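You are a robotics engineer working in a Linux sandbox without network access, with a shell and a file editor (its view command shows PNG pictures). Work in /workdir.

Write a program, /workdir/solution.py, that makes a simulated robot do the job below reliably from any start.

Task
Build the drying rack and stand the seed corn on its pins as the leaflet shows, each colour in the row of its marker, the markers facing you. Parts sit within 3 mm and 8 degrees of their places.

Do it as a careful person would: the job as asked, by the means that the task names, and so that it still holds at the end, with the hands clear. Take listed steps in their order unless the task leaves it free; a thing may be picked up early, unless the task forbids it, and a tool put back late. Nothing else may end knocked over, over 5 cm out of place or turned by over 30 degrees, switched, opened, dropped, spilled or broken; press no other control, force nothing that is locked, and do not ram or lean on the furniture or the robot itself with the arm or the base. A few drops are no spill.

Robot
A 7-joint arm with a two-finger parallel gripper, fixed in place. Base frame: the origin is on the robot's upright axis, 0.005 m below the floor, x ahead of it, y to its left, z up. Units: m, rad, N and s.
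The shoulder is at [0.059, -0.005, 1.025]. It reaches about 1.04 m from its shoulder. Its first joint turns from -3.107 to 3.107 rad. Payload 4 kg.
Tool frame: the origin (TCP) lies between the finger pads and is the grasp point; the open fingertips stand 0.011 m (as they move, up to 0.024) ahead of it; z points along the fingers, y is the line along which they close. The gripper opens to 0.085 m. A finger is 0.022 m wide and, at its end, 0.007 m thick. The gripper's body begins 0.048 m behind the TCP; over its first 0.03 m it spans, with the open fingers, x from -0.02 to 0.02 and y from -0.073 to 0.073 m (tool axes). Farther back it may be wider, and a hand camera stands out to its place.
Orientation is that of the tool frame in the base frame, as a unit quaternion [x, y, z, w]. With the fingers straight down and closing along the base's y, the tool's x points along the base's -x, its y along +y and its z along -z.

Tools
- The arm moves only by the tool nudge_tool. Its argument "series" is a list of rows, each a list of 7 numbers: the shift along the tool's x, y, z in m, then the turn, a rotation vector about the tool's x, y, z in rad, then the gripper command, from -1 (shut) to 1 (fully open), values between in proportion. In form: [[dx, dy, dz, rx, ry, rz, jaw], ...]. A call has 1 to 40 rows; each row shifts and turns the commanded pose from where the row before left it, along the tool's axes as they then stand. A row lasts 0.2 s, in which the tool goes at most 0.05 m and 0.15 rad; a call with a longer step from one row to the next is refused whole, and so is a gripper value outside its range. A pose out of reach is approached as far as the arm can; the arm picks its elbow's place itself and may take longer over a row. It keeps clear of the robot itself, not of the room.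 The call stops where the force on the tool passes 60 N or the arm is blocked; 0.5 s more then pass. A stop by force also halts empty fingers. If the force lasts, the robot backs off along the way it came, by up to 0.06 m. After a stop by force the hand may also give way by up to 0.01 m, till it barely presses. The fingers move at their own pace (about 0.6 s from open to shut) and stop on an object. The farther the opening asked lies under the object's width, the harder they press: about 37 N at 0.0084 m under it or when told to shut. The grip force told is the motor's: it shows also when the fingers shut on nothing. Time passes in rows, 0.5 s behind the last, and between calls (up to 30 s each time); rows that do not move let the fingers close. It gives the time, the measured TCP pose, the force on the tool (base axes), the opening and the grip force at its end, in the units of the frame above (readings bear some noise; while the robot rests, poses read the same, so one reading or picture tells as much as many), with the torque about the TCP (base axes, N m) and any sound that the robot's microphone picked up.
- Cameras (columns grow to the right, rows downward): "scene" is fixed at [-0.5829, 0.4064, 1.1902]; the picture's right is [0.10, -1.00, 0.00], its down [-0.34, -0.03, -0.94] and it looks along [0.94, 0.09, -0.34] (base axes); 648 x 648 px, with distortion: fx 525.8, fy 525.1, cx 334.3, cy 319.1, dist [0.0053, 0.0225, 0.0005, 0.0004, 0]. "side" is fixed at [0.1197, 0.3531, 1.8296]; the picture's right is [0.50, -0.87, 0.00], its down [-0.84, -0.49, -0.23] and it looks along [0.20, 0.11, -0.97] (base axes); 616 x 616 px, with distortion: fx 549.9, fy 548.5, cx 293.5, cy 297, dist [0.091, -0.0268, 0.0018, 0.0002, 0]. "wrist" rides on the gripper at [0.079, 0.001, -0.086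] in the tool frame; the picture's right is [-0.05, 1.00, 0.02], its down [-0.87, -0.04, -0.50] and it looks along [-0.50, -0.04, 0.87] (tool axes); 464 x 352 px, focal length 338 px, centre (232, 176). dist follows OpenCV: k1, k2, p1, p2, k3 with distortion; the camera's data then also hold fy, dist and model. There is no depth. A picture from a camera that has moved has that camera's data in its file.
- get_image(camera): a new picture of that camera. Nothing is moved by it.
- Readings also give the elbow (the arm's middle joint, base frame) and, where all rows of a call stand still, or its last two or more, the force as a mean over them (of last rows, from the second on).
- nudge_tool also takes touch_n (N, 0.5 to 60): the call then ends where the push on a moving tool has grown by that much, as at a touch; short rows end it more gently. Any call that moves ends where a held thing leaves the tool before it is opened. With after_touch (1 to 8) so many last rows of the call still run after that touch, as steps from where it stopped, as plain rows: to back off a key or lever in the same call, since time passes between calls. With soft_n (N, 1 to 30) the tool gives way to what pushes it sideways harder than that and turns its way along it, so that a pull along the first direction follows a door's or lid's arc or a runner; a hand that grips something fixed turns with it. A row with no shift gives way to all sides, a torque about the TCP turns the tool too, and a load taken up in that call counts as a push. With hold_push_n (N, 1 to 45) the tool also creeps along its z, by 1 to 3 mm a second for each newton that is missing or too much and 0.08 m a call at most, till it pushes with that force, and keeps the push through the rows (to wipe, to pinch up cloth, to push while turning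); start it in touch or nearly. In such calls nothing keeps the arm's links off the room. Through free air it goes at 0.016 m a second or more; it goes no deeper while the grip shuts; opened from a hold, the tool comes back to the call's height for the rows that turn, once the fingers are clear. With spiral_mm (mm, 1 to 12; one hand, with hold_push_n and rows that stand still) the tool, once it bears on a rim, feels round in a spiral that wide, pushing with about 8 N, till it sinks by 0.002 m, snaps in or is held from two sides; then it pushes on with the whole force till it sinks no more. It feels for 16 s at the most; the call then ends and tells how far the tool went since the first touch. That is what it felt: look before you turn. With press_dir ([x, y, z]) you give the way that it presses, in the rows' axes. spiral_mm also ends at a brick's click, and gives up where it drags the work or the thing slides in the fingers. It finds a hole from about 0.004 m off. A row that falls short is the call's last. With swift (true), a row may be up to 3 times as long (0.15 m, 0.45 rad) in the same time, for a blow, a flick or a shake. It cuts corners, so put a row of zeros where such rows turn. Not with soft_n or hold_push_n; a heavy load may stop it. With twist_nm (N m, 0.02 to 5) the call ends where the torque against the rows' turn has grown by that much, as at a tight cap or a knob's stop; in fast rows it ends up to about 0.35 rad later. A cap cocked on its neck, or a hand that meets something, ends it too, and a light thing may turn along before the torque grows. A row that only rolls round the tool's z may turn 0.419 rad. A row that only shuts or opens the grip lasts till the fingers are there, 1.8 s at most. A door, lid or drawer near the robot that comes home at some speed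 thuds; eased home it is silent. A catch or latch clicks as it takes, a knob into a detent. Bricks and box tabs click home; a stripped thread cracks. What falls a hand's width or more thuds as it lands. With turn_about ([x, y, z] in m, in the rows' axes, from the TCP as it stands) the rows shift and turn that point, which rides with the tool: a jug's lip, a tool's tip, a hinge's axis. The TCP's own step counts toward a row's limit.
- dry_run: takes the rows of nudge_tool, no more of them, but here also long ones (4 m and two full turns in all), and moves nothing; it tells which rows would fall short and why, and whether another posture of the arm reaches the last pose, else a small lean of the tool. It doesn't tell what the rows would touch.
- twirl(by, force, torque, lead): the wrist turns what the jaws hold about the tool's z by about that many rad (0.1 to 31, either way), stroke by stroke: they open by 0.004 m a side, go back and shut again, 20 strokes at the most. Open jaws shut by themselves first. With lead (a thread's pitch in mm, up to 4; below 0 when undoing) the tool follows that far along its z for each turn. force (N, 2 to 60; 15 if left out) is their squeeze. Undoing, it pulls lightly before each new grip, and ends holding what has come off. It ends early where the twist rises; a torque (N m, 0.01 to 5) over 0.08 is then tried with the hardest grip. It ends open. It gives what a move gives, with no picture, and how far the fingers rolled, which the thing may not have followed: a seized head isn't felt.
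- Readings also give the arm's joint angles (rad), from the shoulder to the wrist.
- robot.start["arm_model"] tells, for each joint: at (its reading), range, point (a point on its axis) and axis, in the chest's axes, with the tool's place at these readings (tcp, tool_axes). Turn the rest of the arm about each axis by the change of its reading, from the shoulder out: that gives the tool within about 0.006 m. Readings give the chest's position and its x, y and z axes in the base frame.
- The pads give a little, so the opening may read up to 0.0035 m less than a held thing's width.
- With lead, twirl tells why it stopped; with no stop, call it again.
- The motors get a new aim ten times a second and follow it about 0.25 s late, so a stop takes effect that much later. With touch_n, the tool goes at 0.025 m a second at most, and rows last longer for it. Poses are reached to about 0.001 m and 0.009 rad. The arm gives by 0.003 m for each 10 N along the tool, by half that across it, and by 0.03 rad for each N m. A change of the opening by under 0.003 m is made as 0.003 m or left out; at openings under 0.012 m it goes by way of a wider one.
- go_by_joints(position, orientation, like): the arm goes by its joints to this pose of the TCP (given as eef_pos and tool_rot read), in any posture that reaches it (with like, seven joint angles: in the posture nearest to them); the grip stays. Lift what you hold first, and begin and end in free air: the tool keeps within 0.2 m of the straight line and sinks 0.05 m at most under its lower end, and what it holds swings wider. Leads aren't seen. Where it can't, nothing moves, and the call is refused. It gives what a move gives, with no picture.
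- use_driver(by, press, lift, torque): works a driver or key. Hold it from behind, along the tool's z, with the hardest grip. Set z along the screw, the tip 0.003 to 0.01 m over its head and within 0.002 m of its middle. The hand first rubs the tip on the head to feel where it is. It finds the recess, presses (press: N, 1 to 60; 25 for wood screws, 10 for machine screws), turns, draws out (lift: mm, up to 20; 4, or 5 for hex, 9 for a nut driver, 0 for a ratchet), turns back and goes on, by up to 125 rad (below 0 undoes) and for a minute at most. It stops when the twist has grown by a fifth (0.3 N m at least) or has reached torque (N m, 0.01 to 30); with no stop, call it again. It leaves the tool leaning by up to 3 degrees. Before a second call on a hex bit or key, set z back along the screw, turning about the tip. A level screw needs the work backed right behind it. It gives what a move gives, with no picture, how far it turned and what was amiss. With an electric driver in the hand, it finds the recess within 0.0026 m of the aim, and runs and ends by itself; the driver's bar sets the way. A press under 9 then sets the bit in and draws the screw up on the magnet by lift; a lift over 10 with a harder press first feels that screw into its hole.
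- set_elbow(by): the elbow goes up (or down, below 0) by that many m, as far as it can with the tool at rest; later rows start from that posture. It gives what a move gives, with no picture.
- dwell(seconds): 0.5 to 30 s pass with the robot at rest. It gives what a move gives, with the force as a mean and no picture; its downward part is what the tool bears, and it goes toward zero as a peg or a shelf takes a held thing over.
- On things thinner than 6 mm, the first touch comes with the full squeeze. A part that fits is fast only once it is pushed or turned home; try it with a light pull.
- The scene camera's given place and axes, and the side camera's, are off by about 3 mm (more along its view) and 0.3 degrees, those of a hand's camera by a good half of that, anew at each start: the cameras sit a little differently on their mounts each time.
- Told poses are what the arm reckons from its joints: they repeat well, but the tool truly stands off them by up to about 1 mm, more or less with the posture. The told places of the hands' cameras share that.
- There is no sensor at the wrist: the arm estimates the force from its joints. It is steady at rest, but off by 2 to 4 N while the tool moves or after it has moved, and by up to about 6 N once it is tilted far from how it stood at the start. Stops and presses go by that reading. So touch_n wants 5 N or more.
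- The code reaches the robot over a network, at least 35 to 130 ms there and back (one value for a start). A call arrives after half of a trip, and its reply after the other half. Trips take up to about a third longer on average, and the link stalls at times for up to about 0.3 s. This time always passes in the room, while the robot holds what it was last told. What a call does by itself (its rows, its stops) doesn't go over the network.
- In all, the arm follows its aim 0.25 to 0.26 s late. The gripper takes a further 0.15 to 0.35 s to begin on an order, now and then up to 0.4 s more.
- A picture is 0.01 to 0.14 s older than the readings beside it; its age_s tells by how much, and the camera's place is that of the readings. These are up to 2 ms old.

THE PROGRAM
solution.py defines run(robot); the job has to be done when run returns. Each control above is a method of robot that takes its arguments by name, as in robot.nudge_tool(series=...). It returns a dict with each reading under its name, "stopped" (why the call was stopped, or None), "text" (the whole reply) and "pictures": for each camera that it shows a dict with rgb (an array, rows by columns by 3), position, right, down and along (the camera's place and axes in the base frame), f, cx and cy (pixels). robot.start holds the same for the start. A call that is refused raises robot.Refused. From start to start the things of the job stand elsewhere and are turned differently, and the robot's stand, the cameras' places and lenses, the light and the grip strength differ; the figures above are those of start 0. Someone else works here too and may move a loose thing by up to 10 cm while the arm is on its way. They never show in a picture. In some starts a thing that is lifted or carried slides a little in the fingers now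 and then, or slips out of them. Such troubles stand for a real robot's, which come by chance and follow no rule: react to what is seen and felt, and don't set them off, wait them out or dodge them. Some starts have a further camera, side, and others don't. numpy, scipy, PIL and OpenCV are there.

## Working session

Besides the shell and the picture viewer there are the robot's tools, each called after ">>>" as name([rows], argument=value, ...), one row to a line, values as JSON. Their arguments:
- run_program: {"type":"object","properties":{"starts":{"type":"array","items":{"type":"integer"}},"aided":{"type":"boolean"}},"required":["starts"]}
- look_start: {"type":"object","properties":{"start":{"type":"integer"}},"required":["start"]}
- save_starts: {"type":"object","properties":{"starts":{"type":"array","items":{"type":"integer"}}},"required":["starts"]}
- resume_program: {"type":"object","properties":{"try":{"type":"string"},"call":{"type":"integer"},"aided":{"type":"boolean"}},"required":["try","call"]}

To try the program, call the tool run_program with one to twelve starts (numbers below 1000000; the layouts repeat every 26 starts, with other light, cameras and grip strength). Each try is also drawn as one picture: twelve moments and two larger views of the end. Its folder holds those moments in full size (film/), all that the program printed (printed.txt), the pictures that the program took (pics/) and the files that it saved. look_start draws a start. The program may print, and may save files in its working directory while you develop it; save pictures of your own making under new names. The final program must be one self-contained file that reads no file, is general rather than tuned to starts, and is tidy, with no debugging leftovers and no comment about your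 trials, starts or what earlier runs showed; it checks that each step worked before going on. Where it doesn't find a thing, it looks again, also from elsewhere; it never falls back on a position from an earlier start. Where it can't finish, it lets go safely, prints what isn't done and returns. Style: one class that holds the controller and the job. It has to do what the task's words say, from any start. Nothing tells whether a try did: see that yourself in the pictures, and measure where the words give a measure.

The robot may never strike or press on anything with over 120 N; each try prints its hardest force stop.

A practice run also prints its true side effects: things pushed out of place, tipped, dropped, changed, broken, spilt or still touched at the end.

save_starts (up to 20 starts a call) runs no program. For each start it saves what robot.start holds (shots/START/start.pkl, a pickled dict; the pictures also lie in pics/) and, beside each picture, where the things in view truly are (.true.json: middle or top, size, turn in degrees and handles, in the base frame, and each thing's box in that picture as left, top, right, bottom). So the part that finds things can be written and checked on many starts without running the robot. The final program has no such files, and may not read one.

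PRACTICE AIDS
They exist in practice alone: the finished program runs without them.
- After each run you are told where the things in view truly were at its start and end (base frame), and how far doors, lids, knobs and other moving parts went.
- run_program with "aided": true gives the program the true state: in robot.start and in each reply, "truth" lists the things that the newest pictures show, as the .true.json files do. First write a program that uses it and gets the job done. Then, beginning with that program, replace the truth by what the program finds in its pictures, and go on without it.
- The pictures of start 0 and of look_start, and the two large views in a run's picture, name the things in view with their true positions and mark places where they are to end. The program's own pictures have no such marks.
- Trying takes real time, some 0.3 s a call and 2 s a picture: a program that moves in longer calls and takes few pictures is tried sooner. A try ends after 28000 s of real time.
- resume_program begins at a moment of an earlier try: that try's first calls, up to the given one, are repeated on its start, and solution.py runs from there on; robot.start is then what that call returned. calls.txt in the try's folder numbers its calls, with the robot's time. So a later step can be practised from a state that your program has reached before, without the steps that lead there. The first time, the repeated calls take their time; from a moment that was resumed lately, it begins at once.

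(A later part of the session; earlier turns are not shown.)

```bash
cd /workdir && wc -l src/*.py && cat src/00_head.py src/10_motion.py
```

```text
  196 src/00_head.py
  167 src/10_motion.py
  126 src/20_shapes.py
  220 src/30_fit.py
  130 src/40_find.py
  207 src/50_scene.py
  158 src/60_plan.py
  300 src/70_job.py
 1504 total
"""Builds the seed corn rack and stands the markers and the ears on its pins.

Poses are 4 x 4 matrices in the base frame. A part's own frame has its origin in the middle
of its foot, z up and x along its length (on a stepped side: toward the high end).
"""
from itertools import permutations, product, repeat
from types import SimpleNamespace

import cv2
import numpy as np
from scipy import ndimage
from scipy.spatial.transform import Rotation

X, Y, Z = np.eye(3)
MM = 0.001
DEG = np.pi / 180
FINGERS_DOWN = np.diag([1.0, -1.0, -1.0])
HALF_TURN = np.diag([-1.0, -1.0, 1.0, 1.0])
# Hue, its leeway and least depth of the colours, in the plane of log(red / green) and log(green / blue).
COLOURS = {"red": (2, 36, 0.33), "yellow": (72, 26, 0.38), "blue": (-100, 50, 0.15)}

# The kit's design in mm. Its true size is this times a factor that is measured on the base.
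BASE_HALF, BASE_TOP = (160, 100), 18
SLOT_X, SLOT_HALF, SLOT_FLOOR = 135, (5.5, 85.5), 8
SIDE_HALF = (85, 5)
STEP_ENDS, STEP_TOPS = (-85, -29, 29, 85), (40, 64, 88)
NOTCH_X, NOTCH_HALF, NOTCH_DEPTH = (-58, 0, 58), 9.5, 8
RAIL_HALF, RAIL_TOP, LAP_HALF, LAP_DEPTH = (152, 9), 18, 5.5, 6
PIN_X, PIN_RADIUS, PIN_TOP = (-96, -32, 32, 96), 2, 40
EAR_PROFILE = ((0, 11), (3, 13.4), (9, 15), (20, 15.8), (40, 15.3), (58, 14.3), (74, 12.8), (88, 10.2), (95, 3.8))
STEM_RADIUS, STEM_TOP, PLATE_HALF, PLATE_TOP = 8.7, 26, (20.5, 3.5), 50.5
# The turns about its x, in degrees, in which a thing can come to rest, and about its z, that leave it alike.
RESTS = {"base": (0,), "leaflet": (0,), "side": (0, 90, -90), "rail": (0, 90), "marker": (0, 101), "ear": (0, 82, 94)}
SYMMETRY = {"base": 180, "leaflet": 360, "side": 360, "rail": 180, "marker": 180, "ear": 15}

# The leaflet is an A3 sheet on a slanted stand. Places on it are in mm from its lower left corner.
SHEET, SHEET_SLANT = (420, 300), 60 * DEG
PLAN_VIEW = ((289, 12), (400, 12), (400, 80), (289, 80))
STEP_ICONS = ([(266, 172)], [(401, 172)], [(132, 85)])
PICTURED_ROWS = ([(195, 46), (211, 42), (227, 38)], [(202, 62), (218, 58), (234, 54)], [(209, 76), (224, 73), (240, 69)])
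MAT_HEIGHT = 8 * MM
KIT = ([("ear", colour, 3) for colour in COLOURS] + [("side", "wood", 2), ("rail", "wood", 3)]
       + [("marker", colour, 1) for colour in COLOURS])
SURE = 0.5
TABLE_HEIGHTS = np.arange(0.66, 0.83, 0.008)
WORK_AREA = (0.7, 0.4)
FACING = 20 * DEG

# Where the pads take a part: x, z and the part's width there in mm, the axis they close along, and a cost.
GRIP_PLACES = {"side": ((5, 40, 10, "y", 0), (42, 58, 10, "y", 0.25), (60, 58, 10, "y", 0.5)),
               "rail": ((0, 12, 18, "y", 0), (-64, 12, 18, "y", 0.8), (64, 12, 18, "y", 0.8)),
               "marker": ((0, 39, 7, "y", 0), (0, 43, 7, "y", 0.2), (0, 37, 42, "x", 0.8)),
               "ear": ((0, 44, 31, "y", 0), (0, 55, 30, "y", 0.3), (0, 66, 29, "y", 0.8))}
GRIP_DEPTH = 9 * MM
PITCHES = np.array([0, *(s * a for a in (10, 20, 30, 40, 50, 60, 75, 90, 105, 120, 135) for s in (1, -1))]) * DEG
MOST_LEAN = 56 * DEG
FINGER_PLAY = 6 * MM
ENTRY_DEPTH = {"side": 10, "rail": 14, "marker": 22, "ear": 22}
HOVER = {"side": 0.04, "rail": 0.07, "marker": 0.02, "ear": 0.02}
SEARCH_STEPS = ((0, 0), (0, 0), (2, 0), (-2, 0), (0, 2), (0, -2))
MOST_TRIES = 7


def turn(vector):
    return Rotation.from_rotvec(vector).as_matrix()


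def turn_of(matrix):
    return Rotation.from_matrix(matrix[:3, :3]).as_rotvec()


def pose(position=(0, 0, 0), axes=np.eye(3)):
    matrix = np.eye(4)
    matrix[:3, :3], matrix[:3, 3] = axes, position
    return matrix


def inverse(matrix):
    return pose(-matrix[:3, :3].T @ matrix[:3, 3], matrix[:3, :3].T)


def shifted(matrix, by):
    return pose(by) @ matrix


def carry(matrix, points):
    return points @ matrix[:3, :3].T + matrix[:3, 3]


def norm(vectors):
    return np.linalg.norm(vectors, axis=-1)


def unit(vectors):
    return vectors / np.maximum(norm(vectors), 1e-12)[..., None]


def heading(angle):
    return np.array([np.cos(angle), np.sin(angle), 0.0])


def bearing(vector):
    return np.arctan2(vector[1], vector[0])


def wrap(angle, period=2 * np.pi):
    return (angle + period / 2) % period - period / 2


def swing_to(direction, start=Z):
    """The shortest turn that takes one direction to another, as a rotation vector."""
    axis = np.cross(start, direction)
    return unit(axis) * np.arctan2(norm(axis), start @ direction)


def tool_axes(yaw, swing=(0, 0, 0)):
    """Fingers down with the camera on the side given by yaw, then swung."""
    return turn(swing) @ turn(yaw * Z) @ FINGERS_DOWN


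def yaw_and_swing(tool):
    swing = swing_to(tool[:3, 2], -Z)
    return bearing(turn(-swing) @ tool[:3, 0]), swing


def corners(boxes):
    """The corners of boxes, each given by its lowest and its highest corner."""
    return boxes[..., list(product((0, 1), repeat=3)), [0, 1, 2]].reshape(-1, 3)


def ring(points):
    """The segments of a closed polygon."""
    points = np.asarray(points, float)
    return list(zip(points, np.roll(points, -1, 0)))


def prism(face, depth):
    """The edges of a polygon drawn out along a vector."""
    face = np.asarray(face, float)
    return ring(face) + ring(face + depth) + list(zip(face, face + depth))


def rectangle(x, half, z):
    return [(x + i * half[0], j * half[1], z) for i, j in ((-1, -1), (1, -1), (1, 1), (-1, 1))]


def lengths(segments):
    return norm(segments[:, 1] - segments[:, 0])


def spread(segments, counts):
    """About so many evenly spaced points on each segment, and the segments' directions there."""
    ends = np.cumsum(counts)
    marks = np.arange(0.5, np.sum(counts) - 1e-6)
    index = np.searchsorted(ends, marks)
    run = segments[index, 1] - segments[index, 0]
    return segments[index, 1] - ((ends[index] - marks) / counts[index])[:, None] * run, unit(run)


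def soft(value, width):
    """A smooth step from 0 to 1 where the value passes zero."""
    return 0.5 + 0.5 * np.tanh(value / width)


def box_distance(points, boxes):
    """Signed distance of each point to the nearest of some axis-parallel boxes."""
    out = np.abs(points[..., None, :] - boxes.mean(1)) - (boxes[:, 1] - boxes[:, 0]) / 2
    return (norm(np.maximum(out, 0)) + np.minimum(out.max(-1), 0)).min(-1)


def hidden(points, eye, boxes):
    """Which points have one of the boxes between them and the eye."""
    ray = unit(eye - points)
    ray = np.where(np.abs(ray) < 1e-9, 1e-9, ray)[:, None]
    low, high = (boxes[:, 0] - points[:, None]) / ray, (boxes[:, 1] - points[:, None]) / ray
    enter, leave = np.minimum(low, high).max(-1), np.maximum(low, high).min(-1)
    return (leave - np.maximum(enter, 0) > 0.2 * MM).any(-1)


def sample(image, pixels, outside=0.0):
    """Bilinear samples of an image at an array of (column, row)."""
    flat = np.clip(pixels.reshape(-1, 2), -9, 9999).astype(np.float32)
    count = len(flat)
    flat = np.pad(flat, ((0, 1024 - count % 1024), (0, 0))).reshape(-1, 1024, 2)
    values = cv2.remap(image, flat, None, cv2.INTER_LINEAR, borderValue=(outside,) * 4)
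    return values.reshape(-1, *image.shape[2:])[:count].reshape(pixels.shape[:-1] + image.shape[2:])


def finger_tip(opening):
    """How far the fingertips stand ahead of the TCP."""
    return np.sqrt(0.05715 ** 2 - (opening / 2 - 0.0049) ** 2) + 0.0105 * opening - 0.0335


class RackBuilder:
    """Controller and job: finds the kit with the hand camera and puts it together."""

class RackBuilder:
    """Controller and job: finds the kit with the hand camera and puts it together.

    A step that goes wrong raises RuntimeError; the job then lets go, looks again and retries it."""

    def __init__(self, robot):
        self.robot = robot
        start, model = robot.start, robot.start["arm_model"]
        joints = np.array(model["point"])
        self.shoulder = np.array(start["chest position"]) + (*joints[0, :2], joints[1, 2])
        self.upper_arm, self.forearm = norm(joints[3] - joints[1]), norm(joints[5] - joints[3])
        self.hand_length = norm(model["tcp"] - joints[5])
        self.parts, self.seats, self.failed_grasps = [], [], []
        self.base = self.leaflet = self.held = self.hold = self.floor = None
        self.note(start)
        self.jaw = 1.0
        self.table = self.tool[2, 3] - 0.15
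        self.camera_fix, self.white = np.eye(4), np.full(3, 200.0)
        self.set_scale(0.96)
        self.mount = inverse(self.tool) @ self.look().told

    # ------------------------------------------------------------------ the arm

    def note(self, reading):
        self.tool = pose(reading["eef_pos"], Rotation.from_quat(reading["tool_rot"]).as_matrix())
        self.opening = reading["gripper_width"]
        self.joints = np.array(reading["joint angles"], float)
        if self.held:
            self.held.pose = self.tool @ inverse(self.hold)

    def posture(self, tool):
        """The joint angles that reach a tool pose with the elbow up, and the reach to spare."""
        wrist = tool[:3, 3] - self.hand_length * tool[:3, 2] - self.shoulder
        a, b, c = self.upper_arm, self.forearm, norm(wrist)
        elbow = np.arccos(np.clip((c * c - a * a - b * b) / (2 * a * b), -1, 1))
        lift = np.arccos(wrist[2] / c) - np.arctan2(b * np.sin(elbow), a + b * np.cos(elbow))
        hand = turn(-(lift + elbow) * Y) @ turn(-bearing(wrist) * Z) @ tool[:3, :3]
        bend = np.arccos(np.clip(hand[2, 2], -1, 1))
        twist = bearing(hand[:, 2])
        roll = np.arctan2(hand[0, 1] - hand[1, 0], -hand[0, 0] - hand[1, 1])
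        return np.array([bearing(wrist), lift, 0, elbow, -twist, bend, twist - roll]), a + b - c

    def strain(self, tool):
        """How near a tool pose is to the arm's limits: 0 is easy, 1 and more is out of reach."""
        (_, lift, _, elbow, twist, bend, roll), spare = self.posture(tool)
        return max(0, (0.06 - spare) / 0.045, (-0.1 - lift) / 0.25, (elbow - 2.15) / 0.25, (bend - 1.75) / 0.24,
                   (0.45 - bend) / 0.3, (abs(twist) - 1.4) / 0.6, (max(abs(roll), abs(twist + roll)) - 2.0) / 1.2)

    def eased(self, tool):
        """A tool pose, drawn toward the robot if it is out of reach."""
        for _ in range(25):
            if self.posture(tool)[1] > 0.02:
                break
            tool = shifted(tool, -0.01 * heading(self.azimuth(tool[:3, 3])))
        return tool

    def azimuth(self, point):
        return bearing(point - self.shoulder)

    def line(self, start, goal, step=0.04):
        """Poses along a move, which curves round the shoulder. A large roll goes the way that
        the last joint has room for."""
        (yaw0, swing0), (yaw1, swing1) = yaw_and_swing(start), yaw_and_swing(goal)
        roll = wrap(yaw1 - yaw0)
        if abs(roll) > 20 * DEG or norm((goal - start)[:2, 3]) > 0.1:
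            first, last = self.posture(start)[0], self.posture(goal)[0]
            wound = self.joints[4] + self.joints[6]
            wound += wrap(first[4] + first[6] - wound)
            wanted = last[4] + last[6] - wound + wrap(last[0] - first[0])
            roll = wanted + wrap(roll - wanted)
        arc = wrap(self.azimuth(goal[:3, 3]) - self.azimuth(start[:3, 3]))
        arm0, arm1 = start[:3, 3] - self.shoulder, turn(-arc * Z) @ (goal[:3, 3] - self.shoulder)
        length = norm(arm1 - arm0) + abs(arc) * max(norm(arm0), norm(arm1))
        count = int(np.ceil(max(1, length / step, (norm(swing1 - swing0) + abs(roll)) / 0.13)))
        return [pose(self.shoulder + turn(t * arc * Z) @ (arm0 + t * (arm1 - arm0)),
                     tool_axes(yaw0 + t * roll, swing0 + t * (swing1 - swing0)))
                for t in np.arange(1, count + 1) / count]

    def follow(self, poses, **options):
        """Moves through poses. False if the move was stopped or fell short."""
        steps = [inverse(a) @ b for a, b in zip([self.tool] + poses, poses)]
        rows = [[float(v) for v in (*step[:3, 3], *turn_of(step), self.jaw)] for step in steps]
        for first in range(0, len(rows), 40):
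            reading = self.robot.nudge_tool(series=rows[first:first + 40], **options)
            self.note(reading)
            if reading["stopped"] or "out of reach" in reading["text"]:
                return False
        return True

    def move(self, goal, step=0.04, **options):
        return self.follow(self.line(self.tool, goal, step), **options)

    def rise(self, by, step=0.02):
        return self.move(shifted(self.tool, by * Z), step)

    def grip(self, opening):
        jaw = float(np.clip(opening / 0.0425 - 1, -1, 1))
        if jaw != self.jaw:
            self.jaw = jaw
            self.follow([self.tool] * 2)

    def route(self, goal):
        """Poses up and across, at the lowest height that is clear of everything, to above a goal."""
        for level in max(self.tool[2, 3], goal[2, 3]) + np.arange(0, 0.3, 0.03):
            up, over = (self.eased(shifted(end, (level - end[2, 3]) * Z)) for end in (self.tool, goal))
            across = self.line(up, over)
            if all(self.clearance(tool, self.opening, self.held, self.hold) > 0.02 for tool in across):
                break
        return self.line(self.tool, up) + [up] + across

    def travel(self, goal, opening=None):
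        """Goes to a goal from above. The fingers take the opening before the way down."""
        for _ in range(2):
            if self.follow(self.route(goal)):
                if opening:
                    self.grip(opening)
                if np.allclose(goal[:3, 3], self.tool[:3, 3], atol=3 * MM) or self.move(goal, 0.03):
                    self.check_hold()
                    return
            self.check_hold()
            self.unwind()
        raise RuntimeError("the arm did not get to its goal")

    def unwind(self):
        """Takes the hand high up and brings the arm back to its usual posture, elbow up."""
        level = max(self.tool[2, 3], self.table + 0.36)
        self.move(self.eased(shifted(self.tool, (level - self.tool[2, 3]) * Z)))
        azimuth = self.azimuth(self.tool[:3, 3])
        home = pose((*(self.shoulder + 0.5 * heading(azimuth))[:2], level), tool_axes(azimuth))
        try:
            self.note(self.robot.go_by_joints(position=home[:3, 3].tolist(), like=self.posture(home)[0].tolist(),
                                              orientation=Rotation.from_matrix(home[:3, :3]).as_quat().tolist()))
        except self.robot.Refused:
            self.move(home)

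    def check_hold(self):
        if self.held and self.opening < 0.6 * self.held.width:
            part, self.held, self.hold = self.held, None, None
            carried = (part.pose - part.origin)[:3, 3] * (1, 1, 0)
            part.pose = part.origin if norm(carried) < 0.02 else shifted(part.pose, (self.table - part.pose[2, 3]) * Z)
            raise RuntimeError(f"the {self.name(part)} slipped out of the fingers")

    def look(self):
        picture = self.robot.get_image(camera="wrist")["pictures"]["wrist"]
        return self.make_view(picture, self.tool, self.opening)

    def viewpoint(self, target, distance, yaw, slant=0.0):
        """The tool pose from which the camera looks at a target, slanted from straight down toward yaw."""
        along, right = np.sin(slant) * heading(yaw) - np.cos(slant) * Z, heading(yaw - np.pi / 2)
        camera = pose(target - distance * along, np.column_stack([right, np.cross(along, right), along]))
        tool = camera @ inverse(self.mount)
        return pose(tool[:3, 3], turn(turn_of(tool)))

    def look_at(self, target, distance, slant=0.0, aside=0.0):
        """A view of a target with the fingers out of the way, as near the wanted slant as the arm likes."""
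        if abs(self.joints[2]) > 0.9 or abs(self.joints[4] - self.posture(self.tool)[0][4]) > 1.5:
            self.unwind()
        yaw = self.azimuth(target)
        target = target + aside * heading(yaw + np.pi / 2)
        choices = {change: self.viewpoint(target, distance, yaw, slant + change) for change in np.arange(-0.6, 0.7, 0.15)}
        change = min(choices, key=lambda c: abs(c) + self.strain(choices[c]) + (self.clearance(choices[c], 0.085) < 0.02))
        self.travel(choices[change], 0.085)
        view = self.look()
        if self.floor:
            self.note_bare_ground(view)
        return view
```

```bash
cd /workdir && cat src/20_shapes.py src/30_fit.py
```

```text
    # ------------------------------------------------------------------ shapes

    def set_scale(self, scale):
        """Makes the parts' shapes: sharp edges, turned bodies, solid boxes and surface points."""
        self.scale, self.mm = scale, scale * MM
        (bx, by), (sx, sy), (rx, ry), (px, py) = BASE_HALF, SLOT_HALF, RAIL_HALF, PLATE_HALF
        length, thick = SIDE_HALF

        base_edges = prism(rectangle(0, BASE_HALF, 0), BASE_TOP * Z)
        for x in (-SLOT_X, SLOT_X):
            base_edges += prism(rectangle(x, SLOT_HALF, SLOT_FLOOR), (BASE_TOP - SLOT_FLOOR) * Z)
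        strips = ((-bx, -SLOT_X - sx), (-SLOT_X + sx, SLOT_X - sx), (SLOT_X + sx, bx))
        base_boxes = [((a, -by, 0), (b, by, BASE_TOP)) for a, b in strips]
        base_boxes += [((-bx, a, 0), (bx, b, BASE_TOP)) for a, b in ((-by, -sy), (sy, by))]
        base_boxes += [((-bx, -by, 0), (bx, by, SLOT_FLOOR))]

        columns = []
        for start, end, top, notch in zip(STEP_ENDS, STEP_ENDS[1:], STEP_TOPS, NOTCH_X):
            a, b = notch - NOTCH_HALF, notch + NOTCH_HALF
            columns += [(start, a, top), (a, b, top - NOTCH_DEPTH), (b, end, top)]
        profile = [(-length, 0)] + [(x, top) for a, b, top in columns for x in (a, b)] + [(length, 0)]
        side_edges = prism([(x, -thick, z) for x, z in profile], 2 * thick * Y)
        side_boxes = [((a, -thick, 0), (b, thick, top)) for a, b, top in columns]

        ends = (-rx, -SLOT_X - LAP_HALF, -SLOT_X + LAP_HALF, SLOT_X - LAP_HALF, SLOT_X + LAP_HALF, rx)
        pieces = list(zip(ends, ends[1:], (0, LAP_DEPTH, 0, LAP_DEPTH, 0)))
        profile = [(-rx, RAIL_TOP)] + [(x, z) for a, b, z in pieces for x in (a, b)] + [(rx, RAIL_TOP)]
        rail_edges = prism([(x, -ry, z) for x, z in profile], 2 * ry * Y)
        rail_boxes = [((a, -ry, z), (b, ry, RAIL_TOP)) for a, b, z in pieces]
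        pins = [(x, ((RAIL_TOP, PIN_RADIUS), (PIN_TOP - 3, PIN_RADIUS), (PIN_TOP, 0.6))) for x in PIN_X]

        plate_edges = prism(rectangle(0, PLATE_HALF, STEM_TOP), (PLATE_TOP - STEM_TOP) * Z)
        plate_boxes = [((-px, -py, STEM_TOP), (px, py, PLATE_TOP))]
        stem = [(0, ((0, STEM_RADIUS), (STEM_TOP, STEM_RADIUS)))]

        wide, high = SHEET
        sheet = ring(self.on_sheet([(0, 0), (wide, 0), SHEET, (0, high)])) + ring(self.on_sheet(PLAN_VIEW))
        margin = self.on_sheet(list(product((12, wide - 12), (15, 150, 285))) + [(140, 15), (280, 15), (300, 285)])
        stand = [((x, y - 8, 0), (-x, 190, z)) for x, y, z in self.on_sheet([(0, v) for v in range(20, 301, 20)])]

        self.shapes = {
            "base": self.shape(base_edges, base_boxes, [], rectangle(0, (100, 70), BASE_TOP)),
            "side": self.shape(side_edges, side_boxes, [], [(x, 0, z - 12) for x, z in zip(NOTCH_X, STEP_TOPS)]),
            "rail": self.shape(rail_edges, rail_boxes, pins, [(x, 0, RAIL_TOP) for x in (-145, -60, 0, 60, 145)]),
            "marker": self.shape(plate_edges, plate_boxes, stem, [(0, 0, 12), *product((-15, 0, 15), [0], (33, 46))]),
            "ear": self.shape([], [], [(0, EAR_PROFILE)],
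                              rectangle(0, (7, 7), 16) + rectangle(0, (7, 7), 48) + [(0, 0, 32), (0, 0, 72)]),
            "leaflet": self.shape(sheet, stand, [], margin, MM)}

    def shape(self, edges, boxes, turned, core, size=None):
        size = size or self.mm
        circle = np.array([heading(a) for a in np.arange(0, 360, 15) * DEG])
        bodies = [np.array([(x, 0, z) + r * circle for z, r in profile]) * size for x, profile in turned]
        edges, boxes = np.reshape(edges, (-1, 2, 3)) * size, np.reshape(boxes, (-1, 2, 3)) * size
        ribs = [np.stack([body[:-1, ::2], body[1:, ::2]], 2).reshape(-1, 2, 3) for body in bodies]
        lines = np.concatenate([edges] + ribs)
        skin = np.vstack([*lines, spread(lines, lengths(lines) / (7 * MM))[0]])
        skin = skin[np.unique(np.round(skin / (4 * MM)), axis=0, return_index=True)[1]]
        hulls = np.reshape([(body.min((0, 1)), body.max((0, 1))) for body in bodies], (-1, 2, 3))
        solids = np.concatenate([boxes, hulls])
        middle = (solids.min((0, 1)) + solids.max((0, 1))) / 2
        return SimpleNamespace(edges=edges, boxes=boxes, bodies=bodies, solids=solids, skin=skin,
                               core=np.array(core) * size, middle=middle, radius=norm(skin - middle).max())

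    @staticmethod
    def on_sheet(places):
        """Places on the leaflet's sheet in the leaflet's own frame, in mm."""
        across, up = np.transpose(places)
        return np.column_stack([across - SHEET[0] / 2, up * np.cos(SHEET_SLANT), 4 + up * np.sin(SHEET_SLANT)])

    @staticmethod
    def hand_boxes(opening):
        """Boxes round the fingers and their links, then the palm, body, plug, camera and wrist."""
        tip, half = finger_tip(opening), opening / 2
        finger = np.array([((-0.011, half, tip - 0.038), (0.011, half + 0.0075, tip)),
                           ((-0.008, half, tip - 0.014), (0.008, half + 0.011, tip - 0.006)),
                           ((-0.008, half, tip - 0.040), (0.008, half + 0.015, tip - 0.014)),
                           ((-0.0195, half + 0.001, tip - 0.056), (0.0195, half + 0.019, tip - 0.036)),
                           ((-0.014, half, tip - 0.066), (0.014, half + 0.033, tip - 0.042)),
                           ((-0.020, min(half, 0.02), -0.080), (0.020, 0.055 + 0.43 * half, tip - 0.056))])
        other = finger.copy()
        other[:, :, 1] = -finger[:, ::-1, 1]
        rest = [((-0.020, -0.040, -0.080), (0.020, 0.040, -0.048)),
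                ((-0.040, -0.052, -0.150), (0.040, 0.052, -0.080)),
                ((-0.057, -0.020, -0.125), (-0.030, 0.020, -0.079)),
                ((0.030, -0.018, -0.125), (0.102, 0.018, -0.078)),
                ((-0.048, -0.050, -0.360), (0.085, 0.050, -0.130))]
        return np.concatenate([finger, other, rest])

    @staticmethod
    def new_part(kind, place, colour="wood"):
        return SimpleNamespace(kind=kind, colour=colour, pose=place, seat=None)

    @staticmethod
    def name(thing):
        return f"{thing.colour} {thing.kind}" if thing.colour in COLOURS else thing.kind

    def middle(self, part):
        return carry(part.pose, self.shapes[part.kind].middle)

    def skin(self, part):
        return carry(part.pose, self.shapes[part.kind].skin)

    def core(self, part):
        return carry(part.pose, self.shapes[part.kind].core)

    def resting(self, kind, rest):
        """The pose of a thing that rests on the plane z = 0 with its middle over the origin."""
        shape, axes = self.shapes[kind], turn(rest * DEG * X)
        return pose((*-(axes @ shape.middle)[:2], -(shape.skin @ axes[2]).min()), axes)

    def distance(self, part, points):
        """Signed distances of points from a part."""
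        shape, own = self.shapes[part.kind], carry(inverse(part.pose), points)
        if part.kind != "ear":
            return box_distance(own, shape.solids)
        heights, radii = np.transpose(EAR_PROFILE) * self.mm
        out = np.stack([norm(own[..., :2]) - np.interp(own[..., 2], heights, radii),
                        abs(own[..., 2] - heights[-1] / 2) - heights[-1] / 2], -1)
        return norm(np.maximum(out, 0)) + np.minimum(out.max(-1), 0)

    def neighbours(self, part, gap):
        reach = self.shapes[part.kind].radius + gap
        return [other for other in self.parts if other is not part
                and norm(self.middle(other) - self.middle(part)) < reach + self.shapes[other.kind].radius]

    # ------------------------------------------------------------------ pictures and fitting

    def make_view(self, picture, tool, opening):
        told = pose(picture["position"], np.column_stack([picture[k] for k in ("right", "down", "along")]))
        rgb = cv2.GaussianBlur(np.asarray(picture["rgb"], np.float32), (0, 0), 0.6)
        view = SimpleNamespace(rgb=rgb, told=told, tool=tool, opening=opening, f=picture["f"],
                               centre=np.array([picture["cx"], picture["cy"]]) - 0.5, maps={})
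        view.free = np.ones(rgb.shape[:2], np.float32)
        for box in self.hand_boxes(opening)[:-5]:
            pixels = self.project(view, carry(tool, corners(box + [[-3 * MM], [3 * MM]])))
            cv2.fillConvexPoly(view.free, cv2.convexHull(pixels.round().astype(np.int32)), 0.0)
        return view

    def camera(self, view):
        return view.told @ self.camera_fix

    def project(self, view, points):
        local = carry(inverse(self.camera(view)), points)
        return local[..., :2] / np.maximum(local[..., 2:], 0.01) * view.f + view.centre

    def on_plane(self, view, pixels, height):
        """Where the rays through pixels meet a level plane."""
        camera = self.camera(view)
        flat = (np.asarray(pixels, float) - view.centre) / view.f
        rays = flat @ camera[:3, :2].T + camera[:3, 2]
        return camera[:3, 3] + rays * (height - camera[2, 3]) / np.minimum(rays[..., 2:], -1e-3)

    def outline(self, part, view, others):
        """Points and directions on those edges of a part that the view can show."""
        shape, eye = self.shapes[part.kind], self.camera(view)[:3, 3]
        own_eye = carry(inverse(part.pose), eye)
        segments = [shape.edges]
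        for body in shape.bodies:
            body = body.reshape(-1, 3)
            pixels = self.project(view, carry(part.pose, body)).astype(np.float32)
            segments.append(np.array(ring(body[cv2.convexHull(pixels, returnPoints=False)[:, 0]])))
        segments = np.concatenate(segments)
        pixels = np.minimum(lengths(self.project(view, carry(part.pose, segments))), 1500)
        points, along = spread(segments, np.minimum(pixels, np.sqrt(30 * pixels)) / 3)
        keep = ~hidden(points, own_eye, shape.boxes) | (part.kind == "leaflet")
        points, along = carry(part.pose, points[keep]), along[keep] @ part.pose[:3, :3].T
        keep = self.in_the_open(points, eye, others)
        return points[keep], along[keep]

    def in_the_open(self, points, eye, parts):
        """Which points none of the parts hides from the eye."""
        seen = np.ones(len(points), bool)
        for part in parts:
            into = inverse(part.pose)
            seen &= ~hidden(carry(into, points + MM * Z), carry(into, eye), self.shapes[part.kind].solids)
        return seen

    def cross_cuts(self, view, points, along, reach, masked=True):
        """Short cuts through the picture across edge points: their pixels, and the pixels that
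        each point moves along its cut for a metre of shift."""
        pixels = self.project(view, points)
        tangent = unit(self.project(view, points + 1e-4 * along) - pixels)
        normal = tangent[:, ::-1] * (1, -1)
        free = view.free if masked else np.ones_like(view.free)
        keep = sample(free, pixels[:, None] + np.array([-3, 0, 3])[:, None] * normal[:, None]).min(1) > 0.99
        points, pixels, tangent, normal = points[keep], pixels[keep], tangent[keep], normal[keep]
        moved = self.project(view, points[:, None] + 1e-5 * np.eye(3)) - pixels[:, None]
        cuts = pixels[:, None] + np.arange(-reach, reach + 0.1, 0.5)[:, None] * normal[:, None]
        valid = ndimage.minimum_filter1d(sample(free, cuts), 7, axis=1) > 0.99
        return SimpleNamespace(points=points, cuts=cuts, tangent=tangent, normal=normal, pixels=pixels,
                               valid=valid, gain=(moved * normal[:, None]).sum(-1) / 1e-5)

    @staticmethod
    def edge_strength(view, cut, straight=True):
        """How much each place on the cuts looks like an edge, from 0 to 1."""
        strips = [np.sqrt(sample(view.rgb, cut.cuts + k * cut.tangent[:, None]) + 12) for k in (-1.5, 0, 1.5)]
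        across = norm(np.gradient(sum(strips) / 3, 0.5, axis=1)) ** 2
        along = norm(strips[2] - strips[0]) ** 2 / 3 * straight
        return across / (across + along + 0.4 ** 2) * cut.valid

    def maps(self, view):
        """For each pixel, from 0 to 1: edges (as a doubled angle), how busy it is, and its tints."""
        if not view.maps:
            root = np.sqrt(view.rgb + 12)
            slope = (cv2.Sobel(root, -1, 1, 0) - 1j * cv2.Sobel(root, -1, 0, 1)) / 8
            power = (np.abs(slope) ** 2).sum(-1)
            edges = ndimage.gaussian_filter((slope ** 2).sum(-1) / (power + 0.3 ** 2), 0.8)
            busy = cv2.GaussianBlur(power ** 2 / (power ** 2 + 0.25 ** 4), (0, 0), 1.0)
            red, green, blue = np.log((view.rgb + 8) / (self.white + 8)).astype(np.float32).transpose(2, 0, 1)
            hue, depth = np.arctan2(green - blue, red - green) / DEG, np.hypot(green - blue, red - green)
            white = soft(0.15 - depth, 0.04) * soft(green + 0.65, 0.15)
            view.maps = {"edges": edges, "busy": busy, "white": white, "wood": 1 - white,
                         "smooth": (power < 0.55 ** 2).astype(np.float32)}
            for colour, (own_hue, leeway, least_depth) in COLOURS.items():
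                view.maps[colour] = soft(leeway - abs(wrap(hue - own_hue, 360)), 6) * soft(depth / least_depth - 1, 0.25)
        return view.maps

    @staticmethod
    def solve_edges(jacobian, strength, sigma, start=None, widest=3.0, offset=0.0):
        """The change of the unknowns that lays the edge points on the picture's edges.

        Each point is drawn softly to the peaks on its cut, through a narrowing window. Gives the
        change and each point's support."""
        half = strength.shape[1] // 2
        left, mid, right = strength[:, :-2], strength[:, 1:-1], strength[:, 2:]
        peaks = mid * ((mid > left) & (mid >= right) & (left > 0) & (right > 0))
        places = (np.arange(1 - half, half) + (right - left) / np.maximum(4 * mid - 2 * left - 2 * right, 1e-9)) / 2
        best = np.argsort(-peaks, axis=1)[:, :5]
        peaks, places = np.take_along_axis(peaks, best, 1), np.take_along_axis(places, best, 1)
        places = np.where(peaks > 0, places, 0)
        change = np.zeros(len(sigma)) if start is None else start / sigma
        scaled = jacobian * sigma
        for window in [*np.geomspace(widest, 0.7, 6), 0.7, 0.7]:
            pull = peaks ** 2 * np.exp(-0.5 * ((places - (scaled @ change)[:, None]) / window) ** 2)
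            total = pull.sum(1)
            weight = total / (total + 0.05)
            aim = (pull * places).sum(1) / np.maximum(total, 1e-12)
            normal = (scaled.T * weight) @ scaled + np.eye(len(sigma))
            change = np.linalg.solve(normal, (scaled.T * weight) @ aim - offset / sigma)
        return change * sigma, weight

    @staticmethod
    def search_edges(jacobian, strength, sigma):
        """A wide search, at random and then along each unknown, for the change that meets the most edges."""
        random, count = np.random.default_rng(0), len(sigma)
        some = random.permutation(len(strength))[:350]
        jacobian, strength = jacobian[some] * sigma, ndimage.gaussian_filter1d(strength[some], 1.5, axis=1)
        strength[:, [0, -1]] = 0
        half, rows = strength.shape[1] // 2, np.arange(len(some))
        steps = [width * random.normal(size=(1500, count)) for width in (1.2, 0.5, 0.25, 0.1, 0.05)]
        steps.insert(4, np.kron(np.linspace(-4, 4, 250)[:, None], np.eye(count)))
        best = np.zeros((1, count))
        for step in steps:
            tries = np.vstack([best, best[random.integers(len(best), size=len(step))] + step])
            places = np.clip(np.rint(2 * tries @ jacobian.T).astype(int) + half, 0, 2 * half)
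            score = strength[rows, places].mean(1) - 0.003 * (tries ** 2).sum(1)
            best = tries[np.argsort(-score)[:20]]
        return best[0] * sigma

    def evidence(self, part, view, others, reach):
        """The cuts across a part's outline in a view, with their edge strengths."""
        points, along = self.outline(part, view, others)
        if len(points) < 4:
            return None
        cut = self.cross_cuts(view, points, along, reach)
        if len(cut.points) < 4:
            return None
        cut.strength = self.edge_strength(view, cut, straight=part.kind != "ear")
        if part.colour in COLOURS:
            maps = self.maps(view)
            band = np.linspace(2, 3 + 2.5 * MM * np.median(norm(cut.gain)), 4)
            inside, outside = (cut.cuts + (way * band)[:, None, None, None] * cut.normal[:, None] for way in (-1, 1))
            tint_in, tint_out = sample(maps[part.colour], inside), sample(maps[part.colour], outside)
            if part.kind == "ear":
                kernels_beyond = (tint_out * sample(maps["busy"], outside)).mean(0)
                cut.strength *= (0.25 + 0.75 * tint_in.mean(0)) * (1 - 0.9 * kernels_beyond)
            else:
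                cut.strength *= 0.15 + 0.85 * np.maximum(tint_in[0], tint_out[0])
        return cut

    def fit(self, group, views, shift, tilt, axes=np.eye(3), pivot=None):
        """Moves a group of parts as one till their edges lie on those in the views.

        shift (mm) and tilt (degrees) tell how far it may be off, along and about the given axes.
        Gives the share of the outline that the views bear out."""
        sigma = np.concatenate([np.broadcast_to(shift, 3) * MM, np.broadcast_to(tilt, 3) * DEG])
        pivot = self.middle(group[0]) if pivot is None else pivot
        levers = norm(np.cross((self.skin(group[0]) - pivot)[:, None], axes.T)).max(0)
        zoom = max(view.f / norm(self.camera(view)[:3, 3] - pivot) for view in views)
        wide = int(np.clip(2.5 * zoom * np.hypot(sigma[:3].max(), (sigma[3:] * levers).max()), 5, 45))
        others = [self.neighbours(part, 0.08) for part in group]
        total, support = np.zeros(6), 0.0
        for stage, reach in enumerate((wide, 5, 4)):
            cuts = [self.evidence(part, view, near, reach) for part, near in zip(group, others) for view in views]
            cuts = [cut for cut in cuts if cut]
            if not cuts:
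                return 0.0
            jacobian = np.vstack([np.hstack([c.gain @ axes, np.cross(c.points - pivot, c.gain) @ axes]) for c in cuts])
            strength = np.vstack([c.strength for c in cuts])
            start = self.search_edges(jacobian, strength, sigma) if stage == 0 else None
            change, weight = self.solve_edges(jacobian, strength, sigma, start, 1.5, total)
            total, support = total + change, weight.mean()
            move = pose(pivot + axes @ change[:3], turn(axes @ change[3:])) @ pose(-pivot)
            for part in group:
                part.pose = move @ part.pose
            pivot = carry(move, pivot)
        return support

    def finger_evidence(self, view, reach):
        tip, segments = finger_tip(view.opening), []
        for side in (-1, 1):
            inner, outer = side * view.opening / 2, side * (view.opening / 2 + 0.0072)
            path = [(-0.0106, inner, tip - 0.03), (-0.0106, inner, tip), (0.0091, inner, tip),
                    (0.0091, outer, tip), (0.0091, outer, tip - 0.008)]
            segments += list(zip(path, path[1:]))
        segments = np.array([[0.9, 0.1], [0.1, 0.9]]) @ np.array(segments)
        cut = self.cross_cuts(view, *spread(carry(view.tool, segments), lengths(segments) / (2 * MM)), reach, masked=False)
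        cut.strength = self.edge_strength(view, cut)
        return cut

    def calibrate(self, base, views):
        """Finds the base's pose, the kit's size and the camera's true seat on the hand together,
        from the edges of the base and of the fingers. Each view may stand a little off as well."""
        sigma = np.array([0.01] * 3 + [1e-5, 1e-5, 0.03, 0.02] + [0.003] * 3 + [0.004] * 3 + [0.0003] * 3 * len(views))
        for reach, widest in ((12, 6), (6, 2), (4, 1.2), (4, 1)):
            blocks, strengths = [], []
            for number, view in enumerate(views):
                camera = self.camera(view)
                on_base = self.evidence(base, view, self.neighbours(base, 0.05), reach)
                for cut in filter(None, (on_base, self.finger_evidence(view, reach))):
                    block = np.zeros((len(cut.points), len(sigma)))
                    block[:, 7:10] = -cut.gain @ camera[:3, :3]
                    block[:, 10:13] = -np.cross(cut.points - camera[:3, 3], cut.gain) @ camera[:3, :3]
                    if cut is on_base:
                        arm = cut.points - base.pose[:3, 3]
                        block[:, :7] = np.column_stack([cut.gain, np.cross(arm, cut.gain), (arm * cut.gain).sum(1)])
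                        block[:, 13 + 3 * number:16 + 3 * number] = cut.gain
                    blocks.append(block)
                    strengths.append(cut.strength)
            change, weight = self.solve_edges(np.vstack(blocks), np.vstack(strengths), sigma, widest=widest)
            base.pose = pose(base.pose[:3, 3] + change[:3], turn(change[3:6]) @ base.pose[:3, :3])
            self.set_scale(self.scale * (1 + change[6]))
            self.camera_fix = self.camera_fix @ pose(change[7:10], turn(change[10:13]))
        return weight.mean()
```

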